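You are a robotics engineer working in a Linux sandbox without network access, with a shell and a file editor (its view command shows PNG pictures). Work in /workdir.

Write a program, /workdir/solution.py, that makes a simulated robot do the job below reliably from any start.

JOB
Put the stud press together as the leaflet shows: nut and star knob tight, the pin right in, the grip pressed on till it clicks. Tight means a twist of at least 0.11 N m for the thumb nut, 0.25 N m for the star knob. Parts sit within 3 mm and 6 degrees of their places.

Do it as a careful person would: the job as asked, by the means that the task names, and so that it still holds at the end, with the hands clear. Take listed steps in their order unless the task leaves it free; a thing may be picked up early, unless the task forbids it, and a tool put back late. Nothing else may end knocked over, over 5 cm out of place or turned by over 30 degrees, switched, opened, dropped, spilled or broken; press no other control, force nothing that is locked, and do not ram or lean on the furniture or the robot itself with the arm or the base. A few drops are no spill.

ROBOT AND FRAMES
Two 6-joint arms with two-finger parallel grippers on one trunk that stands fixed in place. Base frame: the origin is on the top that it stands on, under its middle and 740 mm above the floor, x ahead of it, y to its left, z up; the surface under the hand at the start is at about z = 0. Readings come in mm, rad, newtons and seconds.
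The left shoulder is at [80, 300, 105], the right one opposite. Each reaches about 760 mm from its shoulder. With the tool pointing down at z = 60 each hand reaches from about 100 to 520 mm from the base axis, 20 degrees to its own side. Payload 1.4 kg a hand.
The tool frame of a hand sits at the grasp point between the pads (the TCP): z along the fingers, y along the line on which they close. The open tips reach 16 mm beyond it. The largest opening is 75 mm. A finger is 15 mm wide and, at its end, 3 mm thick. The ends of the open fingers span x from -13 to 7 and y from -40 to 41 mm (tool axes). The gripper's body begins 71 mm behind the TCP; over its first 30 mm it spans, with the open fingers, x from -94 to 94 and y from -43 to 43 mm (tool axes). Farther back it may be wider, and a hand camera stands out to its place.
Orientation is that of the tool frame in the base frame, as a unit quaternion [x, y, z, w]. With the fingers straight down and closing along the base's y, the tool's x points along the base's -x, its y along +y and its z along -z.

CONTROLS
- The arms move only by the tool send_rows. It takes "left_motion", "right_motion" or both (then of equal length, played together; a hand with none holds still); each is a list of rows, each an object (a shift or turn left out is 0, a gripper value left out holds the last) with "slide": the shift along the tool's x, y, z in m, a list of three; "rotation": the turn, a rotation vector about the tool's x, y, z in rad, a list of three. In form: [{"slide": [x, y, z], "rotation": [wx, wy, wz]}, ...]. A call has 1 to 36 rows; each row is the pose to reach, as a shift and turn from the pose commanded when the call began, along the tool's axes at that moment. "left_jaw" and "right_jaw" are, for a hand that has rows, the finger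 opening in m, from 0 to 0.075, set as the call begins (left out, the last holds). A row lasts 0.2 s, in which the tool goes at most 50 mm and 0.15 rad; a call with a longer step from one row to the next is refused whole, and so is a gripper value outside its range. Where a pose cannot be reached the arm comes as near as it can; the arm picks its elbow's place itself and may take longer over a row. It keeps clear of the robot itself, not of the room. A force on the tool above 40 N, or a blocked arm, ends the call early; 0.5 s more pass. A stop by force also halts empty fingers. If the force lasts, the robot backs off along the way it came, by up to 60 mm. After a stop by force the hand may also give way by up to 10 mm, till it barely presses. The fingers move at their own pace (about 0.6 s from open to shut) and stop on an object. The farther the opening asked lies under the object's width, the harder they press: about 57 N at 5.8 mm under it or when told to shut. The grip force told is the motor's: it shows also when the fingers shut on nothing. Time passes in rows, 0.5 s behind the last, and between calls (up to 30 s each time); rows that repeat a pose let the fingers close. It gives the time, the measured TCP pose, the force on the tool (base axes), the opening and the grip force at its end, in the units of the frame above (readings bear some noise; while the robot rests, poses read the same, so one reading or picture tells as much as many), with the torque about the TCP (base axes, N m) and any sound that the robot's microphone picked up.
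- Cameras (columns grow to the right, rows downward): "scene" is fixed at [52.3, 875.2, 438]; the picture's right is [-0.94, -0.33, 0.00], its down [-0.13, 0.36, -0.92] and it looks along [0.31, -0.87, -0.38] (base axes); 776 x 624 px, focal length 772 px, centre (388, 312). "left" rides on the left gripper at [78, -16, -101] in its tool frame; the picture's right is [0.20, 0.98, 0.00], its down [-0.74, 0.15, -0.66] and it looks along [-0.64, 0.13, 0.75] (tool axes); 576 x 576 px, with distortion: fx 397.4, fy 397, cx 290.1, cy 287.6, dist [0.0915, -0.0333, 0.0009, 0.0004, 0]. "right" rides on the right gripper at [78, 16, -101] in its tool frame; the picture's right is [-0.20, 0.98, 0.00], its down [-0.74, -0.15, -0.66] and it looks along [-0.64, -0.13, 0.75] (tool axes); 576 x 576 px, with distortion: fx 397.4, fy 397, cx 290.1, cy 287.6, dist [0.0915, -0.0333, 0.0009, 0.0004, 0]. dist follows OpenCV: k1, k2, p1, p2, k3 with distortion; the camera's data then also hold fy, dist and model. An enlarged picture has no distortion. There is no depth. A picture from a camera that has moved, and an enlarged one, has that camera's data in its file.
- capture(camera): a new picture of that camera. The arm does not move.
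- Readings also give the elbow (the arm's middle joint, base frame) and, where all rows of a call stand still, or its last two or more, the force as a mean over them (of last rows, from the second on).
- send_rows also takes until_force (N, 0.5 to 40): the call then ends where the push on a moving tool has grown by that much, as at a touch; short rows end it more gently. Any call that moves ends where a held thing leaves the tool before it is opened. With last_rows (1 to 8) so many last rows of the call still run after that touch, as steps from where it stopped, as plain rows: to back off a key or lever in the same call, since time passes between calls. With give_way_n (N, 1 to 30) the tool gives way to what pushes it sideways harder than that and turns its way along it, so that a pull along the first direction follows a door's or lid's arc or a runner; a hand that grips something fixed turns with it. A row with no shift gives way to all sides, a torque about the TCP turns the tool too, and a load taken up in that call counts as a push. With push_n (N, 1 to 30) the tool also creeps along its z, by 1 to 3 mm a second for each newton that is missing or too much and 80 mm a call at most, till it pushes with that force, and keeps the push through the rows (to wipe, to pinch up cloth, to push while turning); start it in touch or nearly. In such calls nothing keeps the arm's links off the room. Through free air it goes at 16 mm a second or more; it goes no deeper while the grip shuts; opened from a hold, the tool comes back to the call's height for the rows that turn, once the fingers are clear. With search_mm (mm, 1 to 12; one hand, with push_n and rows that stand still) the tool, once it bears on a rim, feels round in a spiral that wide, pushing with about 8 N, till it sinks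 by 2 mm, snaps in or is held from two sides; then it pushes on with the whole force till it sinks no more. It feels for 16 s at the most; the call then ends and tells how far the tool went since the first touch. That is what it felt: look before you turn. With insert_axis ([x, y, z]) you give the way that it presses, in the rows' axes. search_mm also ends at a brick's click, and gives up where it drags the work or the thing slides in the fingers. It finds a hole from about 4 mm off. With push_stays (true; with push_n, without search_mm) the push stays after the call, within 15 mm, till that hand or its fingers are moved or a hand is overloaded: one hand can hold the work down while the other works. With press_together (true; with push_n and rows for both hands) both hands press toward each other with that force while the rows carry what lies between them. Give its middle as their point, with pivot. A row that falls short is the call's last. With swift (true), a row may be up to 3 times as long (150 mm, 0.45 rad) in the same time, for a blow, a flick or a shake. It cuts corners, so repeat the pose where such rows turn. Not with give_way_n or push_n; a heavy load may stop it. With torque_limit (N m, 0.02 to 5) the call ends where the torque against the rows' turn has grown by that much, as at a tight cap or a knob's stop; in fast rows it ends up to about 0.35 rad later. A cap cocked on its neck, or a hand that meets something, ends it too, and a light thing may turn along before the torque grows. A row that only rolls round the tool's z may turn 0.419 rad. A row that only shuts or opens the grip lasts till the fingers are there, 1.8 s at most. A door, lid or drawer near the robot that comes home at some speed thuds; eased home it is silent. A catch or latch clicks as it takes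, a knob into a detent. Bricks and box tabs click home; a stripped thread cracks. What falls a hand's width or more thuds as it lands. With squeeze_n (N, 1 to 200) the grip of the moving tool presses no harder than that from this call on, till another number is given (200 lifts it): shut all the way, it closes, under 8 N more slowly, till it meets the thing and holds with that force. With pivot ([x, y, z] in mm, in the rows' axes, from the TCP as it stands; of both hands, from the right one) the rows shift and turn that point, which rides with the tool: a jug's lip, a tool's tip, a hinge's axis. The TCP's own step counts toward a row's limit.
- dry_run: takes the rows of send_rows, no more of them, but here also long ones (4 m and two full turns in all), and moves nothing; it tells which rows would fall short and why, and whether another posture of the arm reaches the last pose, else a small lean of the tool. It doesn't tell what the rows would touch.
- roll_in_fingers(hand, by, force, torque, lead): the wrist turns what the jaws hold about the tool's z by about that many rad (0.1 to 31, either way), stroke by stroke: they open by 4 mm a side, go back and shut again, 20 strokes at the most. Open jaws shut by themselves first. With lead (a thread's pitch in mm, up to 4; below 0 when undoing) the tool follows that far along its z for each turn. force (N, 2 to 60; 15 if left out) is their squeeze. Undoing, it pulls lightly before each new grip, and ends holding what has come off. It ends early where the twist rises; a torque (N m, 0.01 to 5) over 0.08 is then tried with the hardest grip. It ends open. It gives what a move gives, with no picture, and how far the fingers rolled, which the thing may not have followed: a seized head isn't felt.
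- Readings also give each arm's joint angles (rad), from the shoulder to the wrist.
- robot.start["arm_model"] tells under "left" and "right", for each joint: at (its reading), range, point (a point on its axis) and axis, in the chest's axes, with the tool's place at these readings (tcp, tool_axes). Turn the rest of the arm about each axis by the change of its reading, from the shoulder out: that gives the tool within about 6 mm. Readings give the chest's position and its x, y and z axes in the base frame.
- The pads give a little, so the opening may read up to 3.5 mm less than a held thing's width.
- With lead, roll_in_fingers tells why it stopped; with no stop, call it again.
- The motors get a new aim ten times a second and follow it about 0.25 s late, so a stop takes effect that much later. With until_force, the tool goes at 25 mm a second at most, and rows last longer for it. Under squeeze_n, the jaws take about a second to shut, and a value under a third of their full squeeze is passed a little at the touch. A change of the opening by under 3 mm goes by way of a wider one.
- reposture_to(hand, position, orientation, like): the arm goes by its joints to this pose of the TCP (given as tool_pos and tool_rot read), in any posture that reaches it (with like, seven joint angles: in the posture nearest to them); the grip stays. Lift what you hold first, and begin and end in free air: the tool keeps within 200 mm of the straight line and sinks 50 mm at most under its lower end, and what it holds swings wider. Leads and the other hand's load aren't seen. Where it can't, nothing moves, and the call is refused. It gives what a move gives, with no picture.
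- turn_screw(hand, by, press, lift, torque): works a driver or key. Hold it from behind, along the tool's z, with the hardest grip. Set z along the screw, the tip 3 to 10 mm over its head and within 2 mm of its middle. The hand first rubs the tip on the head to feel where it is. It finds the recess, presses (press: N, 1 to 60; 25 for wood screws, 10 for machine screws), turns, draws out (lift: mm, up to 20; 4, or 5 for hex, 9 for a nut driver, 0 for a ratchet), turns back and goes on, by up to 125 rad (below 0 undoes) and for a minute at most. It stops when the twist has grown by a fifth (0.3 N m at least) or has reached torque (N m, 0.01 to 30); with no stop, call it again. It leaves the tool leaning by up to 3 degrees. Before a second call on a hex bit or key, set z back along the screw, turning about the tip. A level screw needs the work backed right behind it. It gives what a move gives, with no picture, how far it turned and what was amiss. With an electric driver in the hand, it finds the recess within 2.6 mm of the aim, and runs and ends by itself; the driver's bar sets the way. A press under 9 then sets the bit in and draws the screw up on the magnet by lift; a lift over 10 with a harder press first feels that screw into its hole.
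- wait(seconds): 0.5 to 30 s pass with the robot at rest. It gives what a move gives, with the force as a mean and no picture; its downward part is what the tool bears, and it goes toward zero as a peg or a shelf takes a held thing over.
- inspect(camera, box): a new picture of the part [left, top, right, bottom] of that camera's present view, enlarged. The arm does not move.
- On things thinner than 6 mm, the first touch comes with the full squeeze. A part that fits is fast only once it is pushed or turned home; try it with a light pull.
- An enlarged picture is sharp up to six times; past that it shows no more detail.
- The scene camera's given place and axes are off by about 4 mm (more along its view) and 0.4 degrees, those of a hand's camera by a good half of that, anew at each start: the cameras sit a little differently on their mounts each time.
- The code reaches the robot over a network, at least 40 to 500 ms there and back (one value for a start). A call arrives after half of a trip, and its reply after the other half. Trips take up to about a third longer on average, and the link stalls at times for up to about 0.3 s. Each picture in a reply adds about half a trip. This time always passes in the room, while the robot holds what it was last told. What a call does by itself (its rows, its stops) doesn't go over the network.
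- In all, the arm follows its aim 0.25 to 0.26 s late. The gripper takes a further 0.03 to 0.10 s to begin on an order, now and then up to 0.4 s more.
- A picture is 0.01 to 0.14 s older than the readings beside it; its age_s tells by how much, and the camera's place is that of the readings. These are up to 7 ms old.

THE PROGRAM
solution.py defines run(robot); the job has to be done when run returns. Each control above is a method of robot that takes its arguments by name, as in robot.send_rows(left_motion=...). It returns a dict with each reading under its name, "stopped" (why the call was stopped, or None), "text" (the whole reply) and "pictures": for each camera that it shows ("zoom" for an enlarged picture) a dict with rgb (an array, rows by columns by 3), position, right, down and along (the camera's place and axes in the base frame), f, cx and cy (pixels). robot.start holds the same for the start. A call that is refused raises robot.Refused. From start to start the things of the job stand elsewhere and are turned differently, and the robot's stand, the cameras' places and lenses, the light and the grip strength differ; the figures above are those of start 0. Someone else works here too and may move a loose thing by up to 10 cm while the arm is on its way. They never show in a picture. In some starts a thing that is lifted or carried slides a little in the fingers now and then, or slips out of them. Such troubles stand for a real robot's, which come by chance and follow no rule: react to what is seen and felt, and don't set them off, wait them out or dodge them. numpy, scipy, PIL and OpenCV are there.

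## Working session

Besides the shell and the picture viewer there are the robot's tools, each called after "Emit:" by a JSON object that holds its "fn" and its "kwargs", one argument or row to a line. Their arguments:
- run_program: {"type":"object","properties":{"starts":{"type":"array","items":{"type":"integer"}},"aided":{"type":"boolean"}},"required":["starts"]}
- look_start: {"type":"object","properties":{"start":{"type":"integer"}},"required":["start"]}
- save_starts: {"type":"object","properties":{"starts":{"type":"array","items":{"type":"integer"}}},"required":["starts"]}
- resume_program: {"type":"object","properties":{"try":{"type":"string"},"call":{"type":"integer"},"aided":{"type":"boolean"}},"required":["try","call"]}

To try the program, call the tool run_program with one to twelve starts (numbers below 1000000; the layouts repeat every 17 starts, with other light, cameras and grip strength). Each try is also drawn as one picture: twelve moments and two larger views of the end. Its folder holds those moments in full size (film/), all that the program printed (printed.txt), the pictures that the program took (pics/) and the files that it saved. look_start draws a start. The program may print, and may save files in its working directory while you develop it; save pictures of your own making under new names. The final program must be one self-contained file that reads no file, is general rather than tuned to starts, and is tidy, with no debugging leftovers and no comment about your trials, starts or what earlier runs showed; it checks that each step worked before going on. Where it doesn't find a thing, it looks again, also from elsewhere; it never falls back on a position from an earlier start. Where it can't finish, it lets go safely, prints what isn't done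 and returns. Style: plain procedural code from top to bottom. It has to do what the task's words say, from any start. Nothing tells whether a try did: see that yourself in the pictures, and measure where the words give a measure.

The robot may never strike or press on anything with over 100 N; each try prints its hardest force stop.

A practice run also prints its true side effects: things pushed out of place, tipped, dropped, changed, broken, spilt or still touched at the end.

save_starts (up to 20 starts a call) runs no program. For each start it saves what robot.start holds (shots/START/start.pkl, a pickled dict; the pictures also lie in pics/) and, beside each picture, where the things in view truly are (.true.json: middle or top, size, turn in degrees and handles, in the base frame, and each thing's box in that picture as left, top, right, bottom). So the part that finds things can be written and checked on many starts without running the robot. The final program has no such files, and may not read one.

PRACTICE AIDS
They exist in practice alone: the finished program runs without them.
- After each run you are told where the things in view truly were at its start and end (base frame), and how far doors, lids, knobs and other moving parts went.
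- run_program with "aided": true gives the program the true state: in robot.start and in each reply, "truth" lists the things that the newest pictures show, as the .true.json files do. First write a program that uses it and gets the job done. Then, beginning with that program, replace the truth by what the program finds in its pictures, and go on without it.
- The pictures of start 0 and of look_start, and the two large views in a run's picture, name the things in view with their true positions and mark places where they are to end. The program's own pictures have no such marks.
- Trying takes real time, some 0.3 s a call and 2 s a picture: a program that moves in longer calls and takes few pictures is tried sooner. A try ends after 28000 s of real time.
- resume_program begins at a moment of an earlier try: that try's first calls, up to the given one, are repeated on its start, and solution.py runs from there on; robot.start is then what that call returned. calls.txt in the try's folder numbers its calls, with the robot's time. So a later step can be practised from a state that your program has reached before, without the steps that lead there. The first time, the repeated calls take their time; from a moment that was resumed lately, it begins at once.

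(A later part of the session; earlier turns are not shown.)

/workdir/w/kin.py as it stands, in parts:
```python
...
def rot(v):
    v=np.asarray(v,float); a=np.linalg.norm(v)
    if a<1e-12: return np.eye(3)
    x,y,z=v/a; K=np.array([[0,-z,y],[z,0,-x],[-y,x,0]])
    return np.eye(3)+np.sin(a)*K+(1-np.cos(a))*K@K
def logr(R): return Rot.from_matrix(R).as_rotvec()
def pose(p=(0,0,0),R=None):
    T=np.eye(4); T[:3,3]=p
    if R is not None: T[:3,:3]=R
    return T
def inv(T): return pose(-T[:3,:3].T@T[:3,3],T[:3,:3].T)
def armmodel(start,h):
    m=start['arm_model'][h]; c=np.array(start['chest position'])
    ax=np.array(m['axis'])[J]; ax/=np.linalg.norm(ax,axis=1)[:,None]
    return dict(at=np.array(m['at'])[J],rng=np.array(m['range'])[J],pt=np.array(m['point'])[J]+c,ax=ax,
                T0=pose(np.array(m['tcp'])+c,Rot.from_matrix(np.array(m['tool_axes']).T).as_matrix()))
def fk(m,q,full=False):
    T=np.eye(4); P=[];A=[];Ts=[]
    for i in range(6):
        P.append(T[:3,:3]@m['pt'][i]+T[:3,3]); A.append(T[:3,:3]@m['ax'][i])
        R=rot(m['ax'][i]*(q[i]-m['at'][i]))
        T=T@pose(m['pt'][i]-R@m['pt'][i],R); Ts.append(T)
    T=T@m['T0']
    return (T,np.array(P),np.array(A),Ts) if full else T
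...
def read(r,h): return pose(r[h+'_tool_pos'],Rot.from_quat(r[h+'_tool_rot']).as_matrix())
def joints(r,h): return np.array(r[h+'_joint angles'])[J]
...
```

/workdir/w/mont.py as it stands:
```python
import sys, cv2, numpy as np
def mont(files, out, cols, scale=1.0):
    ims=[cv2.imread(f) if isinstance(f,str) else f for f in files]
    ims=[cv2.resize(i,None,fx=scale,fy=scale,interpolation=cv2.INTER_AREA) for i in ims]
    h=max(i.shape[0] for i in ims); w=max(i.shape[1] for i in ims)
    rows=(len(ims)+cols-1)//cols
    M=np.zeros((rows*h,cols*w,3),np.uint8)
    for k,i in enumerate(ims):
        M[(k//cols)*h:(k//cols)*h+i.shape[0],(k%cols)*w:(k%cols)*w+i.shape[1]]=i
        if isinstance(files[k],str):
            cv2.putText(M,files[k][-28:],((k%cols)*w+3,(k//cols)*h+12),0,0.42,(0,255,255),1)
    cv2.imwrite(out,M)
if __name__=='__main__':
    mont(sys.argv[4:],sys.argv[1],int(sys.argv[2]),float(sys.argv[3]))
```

View /workdir/w/m.png

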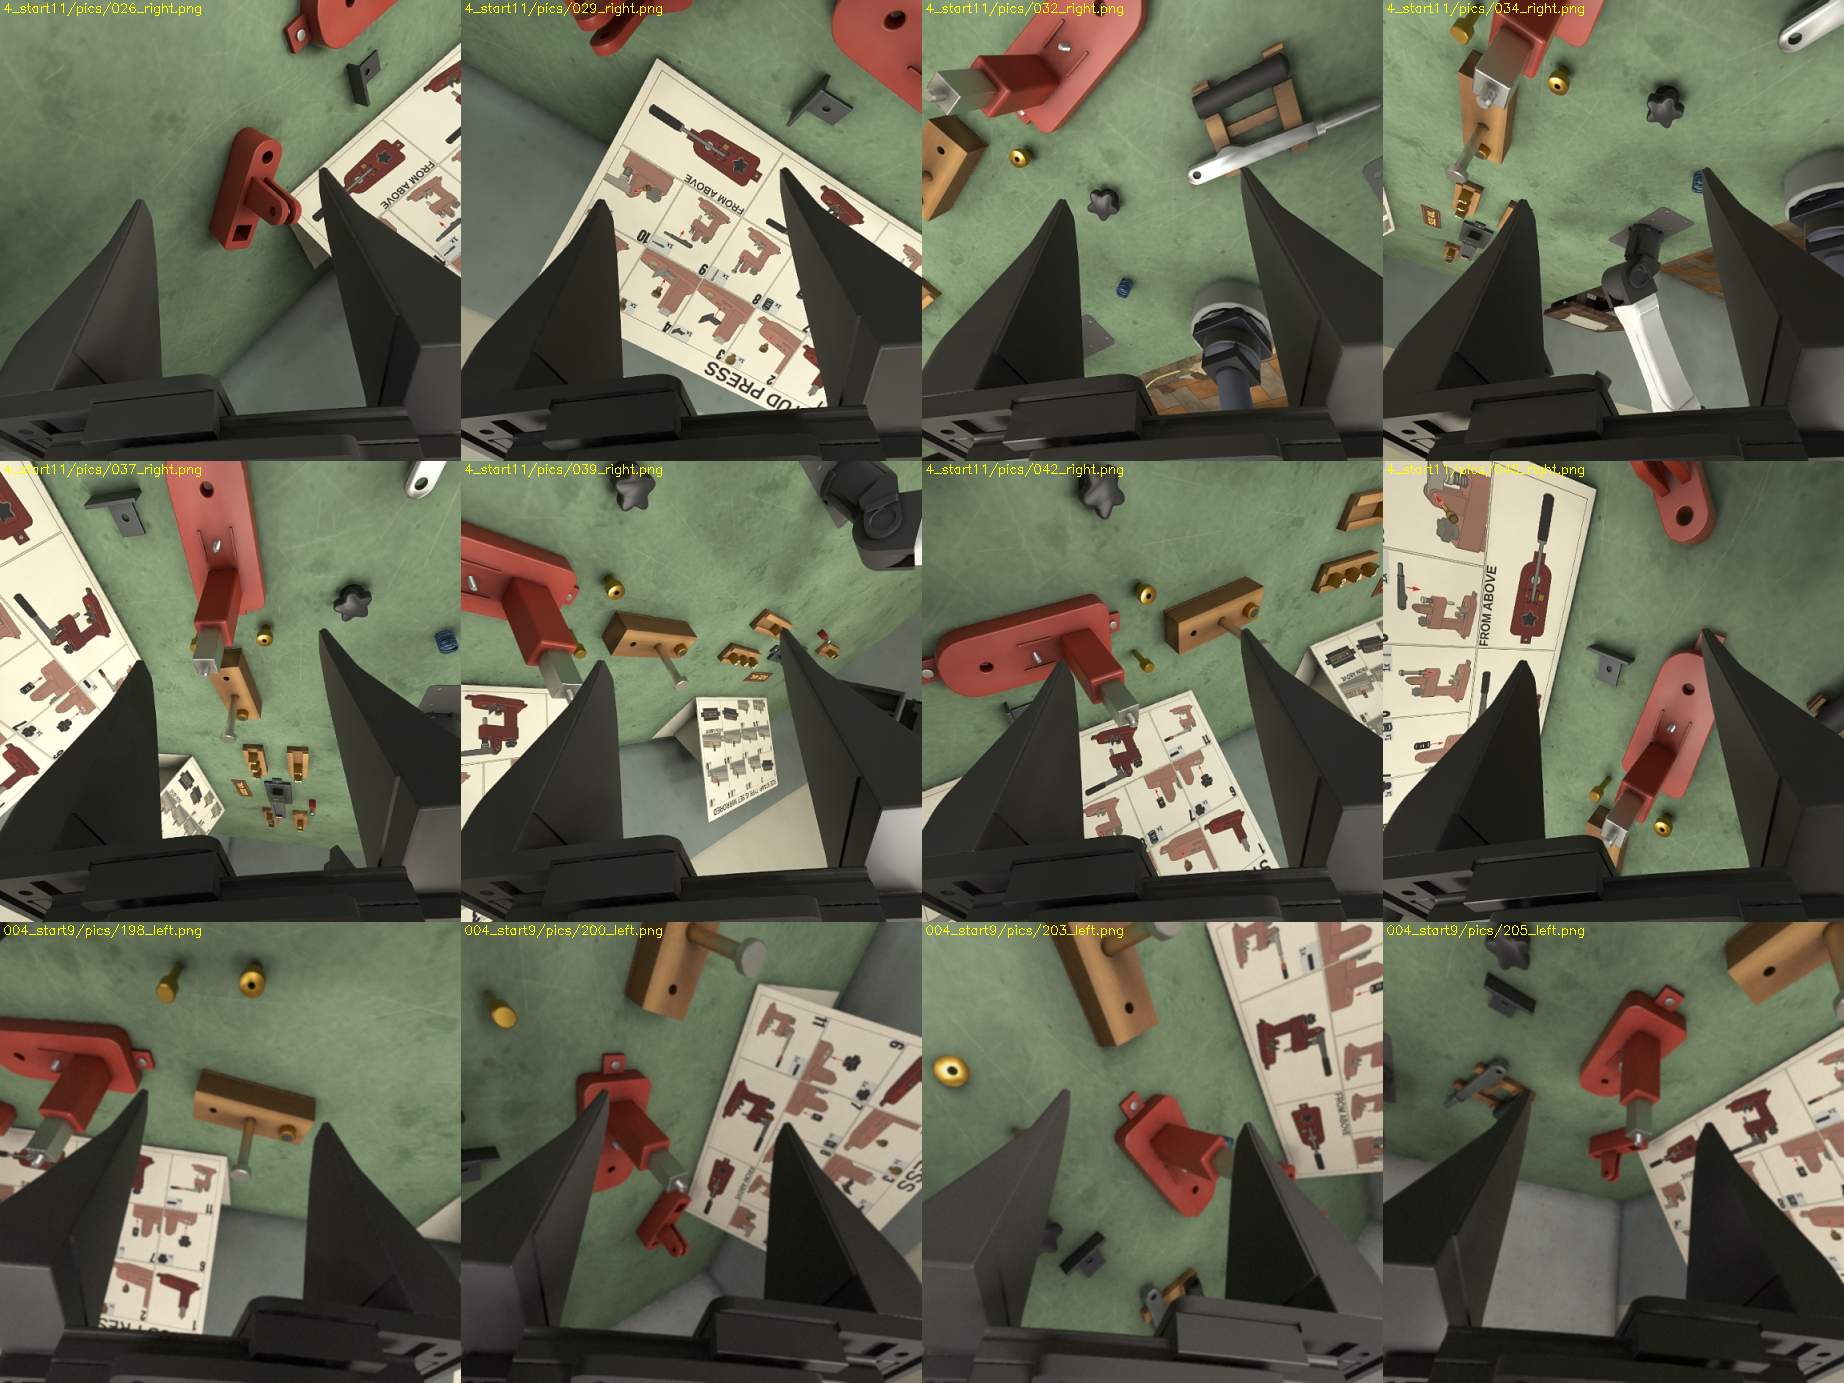

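```bash
cd /workdir; cat > w/reg.py <<'E'
import sys,pickle,json,glob,cv2; sys.path.insert(0,'/workdir/w')
from kin import *
from scipy.optimize import least_squares
def campose(p):
    R=np.array([p['right'],p['down'],p['along']]).T
    return pose(p['position'],Rot.from_matrix(R).as_matrix())
def proj(p,T,X):
    c=(X-T[:3,3])@T[:3,:3]; z=np.maximum(c[...,2],1e-3); x=c[...,0]/z; y=c[...,1]/z
    if 'dist' in p:
        k1,k2,p1,p2,k3=p['dist']; r=np.minimum(x*x+y*y,1.5); g=1+k1*r+k2*r*r
        x,y=x*g+2*p1*x*y+p2*(r+2*x*x),y*g+p1*(r+2*y*y)+2*p2*x*y
    return np.stack([x*p['f']+p['cx']-.5,y*p.get('fy',p['f'])+p['cy']-.5],-1)
def load(f):
    p=json.load(open(f[:-4]+'.json')); p['rgb']=cv2.imread(f)[...,::-1].copy(); return p
X0,Y0,W,H=-50,-600,700,1200
G=np.stack(list(np.meshgrid(np.arange(W)+X0,np.arange(H)+Y0))+[np.zeros((H,W))],-1).astype(np.float32)
def green(rgb):
    s=cv2.GaussianBlur(rgb,(0,0),1.5).astype(np.float32)+2
    m=(s[...,1]>1.1*s[...,0])&(s[...,1]>1.15*s[...,2])&(s[...,1]>45)
    return cv2.erode(cv2.morphologyEx(m.astype(np.uint8),cv2.MORPH_CLOSE,np.ones((3,3))),np.ones((9,9)))
def ortho(p,T):
    uv=proj(p,T,G).astype(np.float32)
    g=np.log(p['rgb'].astype(np.float32).sum(-1)+5)
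    if p['f']>1500: g=cv2.GaussianBlur(g,(0,0),1.3)
    o=cv2.remap(g,uv,None,cv2.INTER_LINEAR); m=cv2.remap(green(p['rgb']),uv,None,cv2.INTER_NEAREST).astype(np.float32)
    m*=np.linalg.norm(G-T[:3,3],axis=-1)<T[2,3]*2
    m=cv2.erode(m,np.ones((3,3)))
    b=lambda s:cv2.GaussianBlur(o*m,(0,0),s)/(cv2.GaussianBlur(m,(0,0),s)+1e-6)
    return np.clip(b(0.8)-b(4),-.06,.06)*m,m
def register(p,T,mp,mm):
    for R,hs in((36,24),(8,16),(3,16)):
        o,m=ortho(p,T); A=[];B=[]
        for y in range(R+hs,H-R-hs,16):
            for x in range(R+hs,W-R-hs,16):
                if m[y-hs:y+hs,x-hs:x+hs].mean()<.8 or mm[y-hs:y+hs,x-hs:x+hs].mean()<.6: continue
                c=cv2.matchTemplate(mp[y-hs-R:y+hs+R,x-hs-R:x+hs+R],o[y-hs:y+hs,x-hs:x+hs],cv2.TM_CCOEFF_NORMED)
                _,v,_,(i,j)=cv2.minMaxLoc(c)
                if v<.3 or min(i,j)<1 or max(i,j)>2*R-1: continue
                dx=.5*(c[j,i-1]-c[j,i+1])/(c[j,i-1]+c[j,i+1]-2*v); dy=.5*(c[j-1,i]-c[j+1,i])/(c[j-1,i]+c[j+1,i]-2*v)
                A.append([x+X0-.5,y+Y0-.5,0]);B.append([x+X0-.5+i+dx-R,y+Y0-.5+j+dy-R,0])
        if len(A)<12: return None
        A=np.array(A);B=np.array(B)
        _,k=cv2.findHomography(A[:,:2],B[:,:2],cv2.RANSAC,2 if R>10 else 1); k=k[:,0]>0
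        if k.sum()<12: return None
        uv=proj(p,T,A[k]);B=B[k]
        f=lambda d:pose(T[:3,3]+d[:3],rot(d[3:]/200)@T[:3,:3])
        s=least_squares(lambda d:(proj(p,f(d),B)-uv).ravel(),np.zeros(6),loss='soft_l1',f_scale=.3)
        T=f(s.x)
    cov=np.linalg.inv(s.jac.T@s.jac)*np.mean(s.fun**2)*4
    return T,k.sum(),np.sqrt(np.mean(s.fun**2)),np.sqrt(np.diag(cov)),(B,uv)
if __name__=='__main__':
  for d in sys.argv[1:]:
    S,log=pickle.load(open(d+'/log.pkl','rb'))
    mp=0;mm=0
    for f in glob.glob(d+'/pics/*zoom.png'):
        p=load(f)
        if p['position'][2]<800: continue
        o,m=ortho(p,campose(p)); mp=mp+o;mm=mm+m
    mp=mp/np.maximum(mm,1); mm=np.minimum(mm,1)
    cv2.imwrite(d+'/map.png',mp*2000+128)
    out=[]
    for h,q,r,p in log:
        out.append(register(p,campose(p),mp,mm))
    pickle.dump(out,open(d+'/reg.pkl','wb'))
E
time (python3 w/reg.py runs/004_start5 runs/004_start9 & python3 w/reg.py runs/004_start11; wait)
cat > w/a1.py <<'E'
from reg import *
np.set_printoptions(precision=1,suppress=True,linewidth=200)
d='../runs/004_start9'
S,log=pickle.load(open(d+'/log.pkl','rb')); out=pickle.load(open(d+'/reg.pkl','rb'))
for (h,q,r,p),o in list(zip(log,out))[20:52]:
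    m=armmodel(S,h); Tr=read(r,h); Tf=fk(m,joints(r,h)); C=campose(p)
    mount=inv(Tr)@C
    s=f'{h[0]} q{q} dq{np.degrees(joints(r,h)-q)} fk{(Tf-Tr)[:3,3]}'
    if o:
        Tt=o[0]@inv(mount)
        s+=f' n{o[1]} {o[2]:.2f} sd{o[3].max():.1f} tcp{(Tt-Tr)[:3,3]} rot{np.degrees(logr(Tt[:3,:3]@Tr[:3,:3].T))}'
    print(s)
E
cd w; python3 a1.py
```

```text
r q[ 0.2 -0.3  1.9  1.3  1.6  0.1] dq[ 0.1  0.1 -0.1  0.   0.  -0.1] fk[-0.3 -0.1 -0. ] n231 0.13 sd0.1 tcp[0.5 0.8 1.2] rot[ 0.3 -3.   1.9]
r q[ 1.1 -0.3  1.7  1.2  1.8 -0.3] dq[ 0.  -0.2  0.3  0.   0.1  0.3] fk[-0.3 -0.1  0. ] n211 0.13 sd0.1 tcp[-8.3 10.1  1.5] rot[ 1.2 -2.4  1.6]
r q[ 0.2 -0.2  1.6  1.2  1.8  0.9] dq[-0.1 -0.2  0.2 -0.   0.1 -0.3] fk[-0.4 -0.2 -0.1] n242 0.12 sd0.2 tcp[-1.2 -1.3  4.9] rot[-0.4 -2.7  1.8]
r q[ 0.2 -0.3  1.9  1.5  1.3  0.9] dq[ 0.  -0.4 -0.   0.   0.3  0.3] fk[-0.  -0.3  0.1] n284 0.18 sd0.1 tcp[-1.  -1.3 -2.1] rot[ 0.3 -3.7  1.7]
r q[ 1.2 -0.3  1.9  1.3  1.6 -1.5] dq[-0.1 -0.4  0.3  0.  -0.2  0.2] fk[-0.  -0.2  0.1] n323 0.17 sd0.1 tcp[-11.9   9.3  -0.1] rot[ 1.5 -2.2  1.6]
r q[-0.3 -0.2  1.8  1.1  1.1  1.4] dq[-0.  -0.2  0.3  0.1  0.1 -0. ] fk[-0.1 -0.3  0. ] n315 0.18 sd0.2 tcp[-4.7 -5.4  2.6] rot[-1.6 -3.5  1.4]
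r q[ 0.6 -0.2  1.8  1.4  1.4  0.6] dq[ 0.1 -0.1  0.1 -0.1  0.1  0.2] fk[-0.2 -0.1 -0. ] n211 0.18 sd0.1 tcp[-1.7  3.7 -1.7] rot[ 1.1 -3.2  1.6]
r q[ 0.7 -0.1  1.6  1.4  1.3  1.4] dq[-0.1 -0.1  0.2  0.2  0.4 -0. ] fk[-0.   0.  -0.3] n248 0.16 sd0.1 tcp[-3.8  2.9 -0. ] rot[ 0.9 -3.5  1.5]
r q[0.4 0.2 1.5 1.1 1.  0.4] dq[ 0.2 -0.3  0.1  0.4  0.6  0.2] fk[-0.1 -0.5 -0. ] n95 0.11 sd0.1 tcp[-3.   3.5 -0.1] rot[ 0.6 -3.8  1.5]
r q[ 0.3 -0.3  1.9  1.5  1.1  1. ] dq[ 0.2 -0.2  0.1 -0.3 -0.1  0.1] fk[-0.2  0.2  0.1] n265 0.14 sd0.1 tcp[-3.  -0.2 -3.2] rot[ 0.6 -4.   1.8]
r q[ 0.3 -0.   1.7  1.3  2.   1.5] dq[-0.1 -0.3  0.2  0.2  0.   0.1] fk[-0.4 -0.3  0.1] n169 0.14 sd0.2 tcp[-2.1 -1.1  2.8] rot[ 0.1 -2.4  1.6]
r q[ 0.3 -0.4  2.1  1.1  1.3 -1.5] dq[-0.1 -0.  -0.  -0.  -0.   0.1] fk[ 0.  -0.2  0.1] n114 0.20 sd0.2 tcp[-3.6  3.5  5. ] rot[ 0.  -3.7  1.6]
r q[ 0.6 -0.2  1.6  1.5  1.6 -0.2] dq[-0.4 -0.3  0.5 -0.3 -0.3 -0.3] fk[-0.5 -0.1 -0.3] n236 0.15 sd0.1 tcp[-2.   5.4  0.7] rot[ 0.9 -2.9  1.6]
r q[ 0.5  0.   1.5  1.3  1.1 -0.4] dq[ 0.1 -0.3  0.4  0.   0.3  0.1] fk[-0.1 -0.1 -0.4] n132 0.16 sd0.3 tcp[-3.1  5.3  1.1] rot[ 0.7 -3.8  1.5]
r q[ 1.2 -0.5  2.1  0.9  2.   1.7] dq[-0.2 -0.  -0.1 -0.1 -0.3 -0.4] fk[-0.1  0.   0.3] n119 0.12 sd0.1 tcp[-7.8  4.7  3.7] rot[ 0.8 -2.5  1.4]
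r q[ 0.9 -0.1  1.6  1.4  1.6 -0.1] dq[ 0.1 -0.2  0.2 -0.1  0.3  0.3] fk[-0.3 -0.1 -0. ] n233 0.15 sd0.1 tcp[-6.   9.6 -0.5] rot[ 1.3 -2.8  1.9]
l q[ 1.1 -0.5  1.9  1.4  1.8 -1.3] dq[-0.2  0.  -0.2  0.1 -0.3  0. ] fk[-0.2  0.1  0. ] n367 0.15 sd0.1 tcp[ 1.6  3.6 -7.9] rot[ 2.7  0.8 -0.2]
l q[0.8 0.1 1.3 1.2 1.9 0.6] dq[ 0.2  0.2 -0.5  0.5 -0.2 -0.1] fk[-0.1 -0.2 -0.3] n117 0.19 sd0.3 tcp[ 1.1 -0.5 -9.2] rot[ 2.4  1.2 -0.5]
l q[ 0.7 -0.3  1.7  1.5  1.7  0.6] dq[-0.3  0.1 -0.1  0.  -0.1 -0.3] fk[-0.3 -0.  -0.3] n231 0.17 sd0.1 tcp[ 0.6 -0.  -6.3] rot[ 1.9  1.2 -0.4]
l q[ 0.2 -0.5  2.   1.2  2.1  1.8] dq[ 0.1  0.2 -0.3  0.2 -0.   0.1] fk[ 0.3 -0.3  0.3] n135 0.14 sd0.2 tcp[-0.3 -2.4 -7.9] rot[ 1.   1.9 -0.4]
l q[ 0.8 -0.1  1.7  1.5  2.1 -0.3] dq[-0.4 -0.1  0.2 -0.2 -0.2 -0. ] fk[-0.1 -0.1 -0.4] n370 0.15 sd0.1 tcp[ 1.3  0.5 -4.4] rot[ 1.8  1.5 -0.1]
l q[ 0.6 -0.3  1.6  1.5  1.2 -1.7] dq[0.2 0.3 0.  0.1 0.1 0.4] fk[-0.2 -0.3  0.1] n293 0.15 sd0.1 tcp[-2.3  0.  -9.4] rot[ 2.1  1.3 -0.4]
l q[ 1.4 -0.4  1.7  1.4  2.  -1.3] dq[-0.3  0.  -0.1  0.  -0.5 -0.1] fk[-0.5 -0.4  0. ] n420 0.16 sd0.1 tcp[  5.    3.5 -10.4] rot[ 3.2 -0.1 -0.1]
l q[0.6 0.1 1.3 1.5 1.8 0.1] dq[-0.1 -0.1  0.   0.1 -0.2 -0.2] fk[-0. -0.  0.] n282 0.15 sd0.1 tcp[-0.7 -1.1 -5. ] rot[ 1.6  1.7 -0.4]
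l q[ 0.5 -0.5  1.9  1.3  1.8 -0.8] dq[-0.   0.2 -0.3  0.4 -0.2  0.1] fk[-0.2 -0.3  0.5] n305 0.16 sd0.1 tcp[-1.7 -3.  -8.8] rot[ 1.3  1.9 -0.5]
l q[ 1.1 -0.5  2.   1.3  1.7 -1. ] dq[-0.  -0.  -0.4  0.1  0.1  0.2] fk[ 0.1 -0.3  0.6] n319 0.19 sd0.1 tcp[ 2.4  3.7 -8.4] rot[ 2.7  0.6 -0.1]
l q[ 0.8 -0.2  1.8  1.2  2.2 -0.7] dq[ 0.1 -0.2  0.1 -0.  -0.4 -0.2] fk[ 0.  -0.5  0.4] n217 0.16 sd0.2 tcp[ 0.9 -0.4 -7.3] rot[ 2.1  1.6 -0.4]
l q[-0.2 -0.4  2.   1.2  1.2 -0.5] dq[ 0.   0.3 -0.4  0.1 -0.1 -0.5] fk[-0.3 -0.3  0.1] n168 0.14 sd0.1 tcp[-1.7 -9.4 -6.1] rot[-0.3  1.8 -0.4]
l q[-0.1 -0.7  2.1  1.2  1.8  0.9] dq[-0.4  0.3 -0.4 -0.1 -0.4 -0.5] fk[-0.   0.3 -0.3] n109 0.11 sd0.2 tcp[-0.1 -5.6 -8.4] rot[ 0.1  1.8 -0.3]
l q[-0.1 -0.1  1.6  1.4  1.2  0.8] dq[-0.1 -0.  -0.  -0.1  0.2  0.1] fk[0.  0.1 0.2] n324 0.13 sd0.1 tcp[-0.2 -6.1 -5.6] rot[ 0.1  1.7 -0.2]
l q[0.1 0.3 1.3 1.5 1.1 0.7] dq[-0.2 -0.4  0.3 -0.1  0.3  0.5] fk[0.  0.2 0.4] n276 0.15 sd0.1 tcp[ 0.9 -3.5 -4.1] rot[0.6 1.5 0.1]
l q[ 0.9 -0.2  1.7  1.4  1.6  1.2] dq[-0.3  0.1 -0.3  0.3 -0.4 -0.3] fk[-0.2  0.1 -0.2] n240 0.19 sd0.2 tcp[ 3.4  2.3 -8. ] rot[ 2.3  0.7 -0.1][ WARN:0@3.335] global loadsave.cpp:1063 imwrite_ Unsupported depth image for selected encoder is fallbacked to CV_8U.
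[ WARN:0@3.539] global loadsave.cpp:1063 imwrite_ Unsupported depth image for selected encoder is fallbacked to CV_8U.

real	1m11.910s
user	1m49.961s
sys	0m8.991s
```

```bash
cd /workdir/w; cat > a2.py <<'E'
from reg import *
np.set_printoptions(precision=2,suppress=True,linewidth=200)
for d in ['../runs/004_start5','../runs/004_start9','../runs/004_start11']:
  S,log=pickle.load(open(d+'/log.pkl','rb')); out=pickle.load(open(d+'/reg.pkl','rb'))
  for hh in ('left','right'):
    m=armmodel(S,hh)
    D=[]
    prev=None
    for (h,q,r,p),o in zip(log,out):
        if h!=hh: continue
        qq=ik(m,read(r,h),joints(r,h))
        if o and o[3].max()<.5 and prev is not None: D.append((qq,inv(read(r,h))@campose(p),o[0],np.sign(q-prev),qq-q))
        prev=q
    print(d,hh,len(D),'track sd',np.degrees(np.std([x[4] for x in D],0)), 'mount',np.mean([x[1][:3,3] for x in D],0),np.std([x[1][:3,3] for x in D],0))
    def model(x,q,mount,sg,use):
        T,P,A,_=fk(m,q,True)
        # gravity torque
        cm=[(P[1]+P[2])/2,(P[2]+P[3])/2,P[4],T[:3,3]+T[:3,:3]@[-44,0,-100]]; ms=[1.4,1,.8,.7]; first=[1,2,3,5]
        tau=np.array([sum(ms[k]*np.cross(cm[k]-P[i],[0,0,-9.8e-3])@A[i] for k in range(4) if first[k]>=i) for i in range(6)])
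        dq=x[12:18]/57.3+use[0]*x[18:24]/57.3*tau+use[1]*x[24:30]/57.3*sg+use[2]*x[31:37]/57.3*(q-m['at'])
        Tt=pose(x[:3],rot(x[3:6]/57.3))@fk(m,q+dq)@mount@pose(x[6:9],rot(x[9:12]/57.3))
        Tt[:3,3]*=1+x[30]/100
        return Tt
    for use in ((0,0,0),(1,0,0),(1,1,0),(1,1,1)):
        def res(x):
            e=[]
            for q,mount,T,sg,_ in D:
                Tt=model(x,q,mount,sg,use); e.append(np.r_[(Tt-T)[:3,3],np.degrees(logr(Tt[:3,:3]@T[:3,:3].T))*4])
            return np.array(e)
        w=np.r_[[.05,.05,1,3,3,.5],[.15]*3,[1]*3,[.1]*6,[.3]*12,.5,[.3]*6]
        s=least_squares(lambda x:np.r_[res(x).ravel(),x*w],np.zeros(37))
        e=res(s.x); print('  ',use,'rms mm',e[:,:3].std(0),'deg',e[:,3:].std(0)/4)
        if use==(1,1,0): x=s.x
    print('    world',x[:6],'mount',x[6:12],'\n    off',x[12:18],'compl',x[18:24],'back',x[24:30],x[30:31])
E
python3 a2.py
```

```text
../runs/004_start5 left 0 track sd nan mount nan nan
numpy/_core/_methods.py:222: RuntimeWarning: Degrees of freedom <= 0 for slice
  ret = _var(a, axis=axis, dtype=dtype, out=out, ddof=ddof,
numpy/_core/_methods.py:180: RuntimeWarning: invalid value encountered in divide
  arrmean = um.true_divide(arrmean, div, out=arrmean,
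numpy/_core/_methods.py:214: RuntimeWarning: invalid value encountered in scalar divide
  ret = ret.dtype.type(ret / rcount)
numpy/_core/fromnumeric.py:3860: RuntimeWarning: Mean of empty slice.
  return _methods._mean(a, axis=axis, dtype=dtype,
numpy/_core/_methods.py:144: RuntimeWarning: invalid value encountered in scalar divide
  ret = ret.dtype.type(ret / rcount)
Traceback (most recent call last):
  File "/workdir/w/a2.py", line 32, in <module>
    e=res(s.x); print('  ',use,'rms mm',e[:,:3].std(0),'deg',e[:,3:].std(0)/4)
                                        ~^^^^^^
IndexError: too many indices for array: array is 1-dimensional, but 2 were indexed
```

```bash
cd /workdir/w; sed -i "s/^    print(d,hh,len(D)/    if len(D)<8: print(d,hh,len(D)); continue\n    print(d,hh,len(D)/" a2.py; python3 a2.py; cd ..; python3 w/mont.py w/m.png 4 0.6 $(ls runs/004_start5/pics/*left.png | tail -2) $(ls runs/004_start5/pics/*right.png | tail -2)
```

```text
../runs/004_start5 left 0
../runs/004_start5 right 0
../runs/004_start9 left 35 track sd [0.21 0.21 0.26 0.2  0.24 0.29] mount [  78.14  -16.38 -100.99] [0.33 0.29 0.2 ]
   (0, 0, 0) rms mm [0.57 0.46 0.35] deg [0.14 0.09 0.13]
   (1, 0, 0) rms mm [0.35 0.41 0.23] deg [0.04 0.04 0.13]
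   (1, 1, 0) rms mm [0.25 0.3  0.24] deg [0.04 0.03 0.05]
   (1, 1, 1) rms mm [0.21 0.25 0.26] deg [0.04 0.04 0.05]
    world [ 9.08 -3.41 -0.88  0.15 -0.77 -0.26] mount [-1.35 -1.26  1.58 -0.08 -0.19 -0.11] 
    off [-0.39 -0.17  1.81  1.15  0.07 -0.37] compl [-0.    0.07 -0.13  0.55  1.22 -0.  ] back [-0.11 -0.01  0.03  0.01  0.   -0.02] [-0.5]
../runs/004_start9 right 34 track sd [0.17 0.19 0.18 0.18 0.23 0.22] mount [ 78.21  16.14 -99.93] [0.28 0.29 0.2 ]
   (0, 0, 0) rms mm [0.35 0.45 0.36] deg [0.11 0.11 0.12]
   (1, 0, 0) rms mm [0.29 0.41 0.33] deg [0.06 0.06 0.12]
   (1, 1, 0) rms mm [0.22 0.27 0.32] deg [0.05 0.05 0.04]
   (1, 1, 1) rms mm [0.22 0.26 0.32] deg [0.05 0.05 0.04]
    world [-8.06 -2.94  0.07  0.04 -1.12 -0.4 ] mount [ 1.13 -0.35  2.94 -0.06  0.08 -0.  ] 
    off [ 0.54  0.51 -0.19 -2.99  0.02 -1.63] compl [-0.    0.04  0.08  0.19  0.84  0.01] back [-0.11 -0.02 -0.01 -0.01 -0.02 -0.02] [-0.15]
../runs/004_start11 left 34 track sd [0.23 0.18 0.2  0.17 0.26 0.27] mount [  78.22  -16.16 -101.08] [0.29 0.21 0.15]
   (0, 0, 0) rms mm [0.53 0.34 0.47] deg [0.16 0.08 0.13]
   (1, 0, 0) rms mm [0.38 0.3  0.32] deg [0.06 0.06 0.12]
   (1, 1, 0) rms mm [0.25 0.22 0.32] deg [0.06 0.05 0.04]
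   (1, 1, 1) rms mm [0.21 0.2  0.33] deg [0.06 0.05 0.04]
    world [ 7.34 -9.46 -0.53 -0.16 -1.49 -0.2 ] mount [ 0.92 -0.84 -2.78 -0.06 -0.    0.04] 
    off [ 0.25  0.64  0.98 -0.51  1.66 -4.72] compl [ 0.    0.05 -0.01  0.39  1.19  0.  ] back [-0.11 -0.02 -0.    0.   -0.01 -0.01] [-0.49]
../runs/004_start11 right 35 track sd [0.21 0.15 0.21 0.16 0.26 0.24] mount [  78.39   16.06 -100.12] [0.45 0.4  0.23]
   (0, 0, 0) rms mm [0.44 0.38 0.32] deg [0.15 0.12 0.12]
   (1, 0, 0) rms mm [0.3  0.32 0.23] deg [0.05 0.05 0.12]
   (1, 1, 0) rms mm [0.25 0.22 0.24] deg [0.05 0.04 0.05]
   (1, 1, 1) rms mm [0.21 0.21 0.24] deg [0.05 0.04 0.05]
    world [11.67 -7.13 -0.51 -0.14 -0.85  0.34] mount [ 0.44 -1.56  2.21 -0.09  0.16  0.09] 
    off [-1.05  0.07  0.9   1.23 -2.66 -1.24] compl [ 0.    0.05 -0.01  0.52  1.22  0.  ] back [-0.1  -0.01 -0.    0.02 -0.02 -0.01] [-0.41]
```

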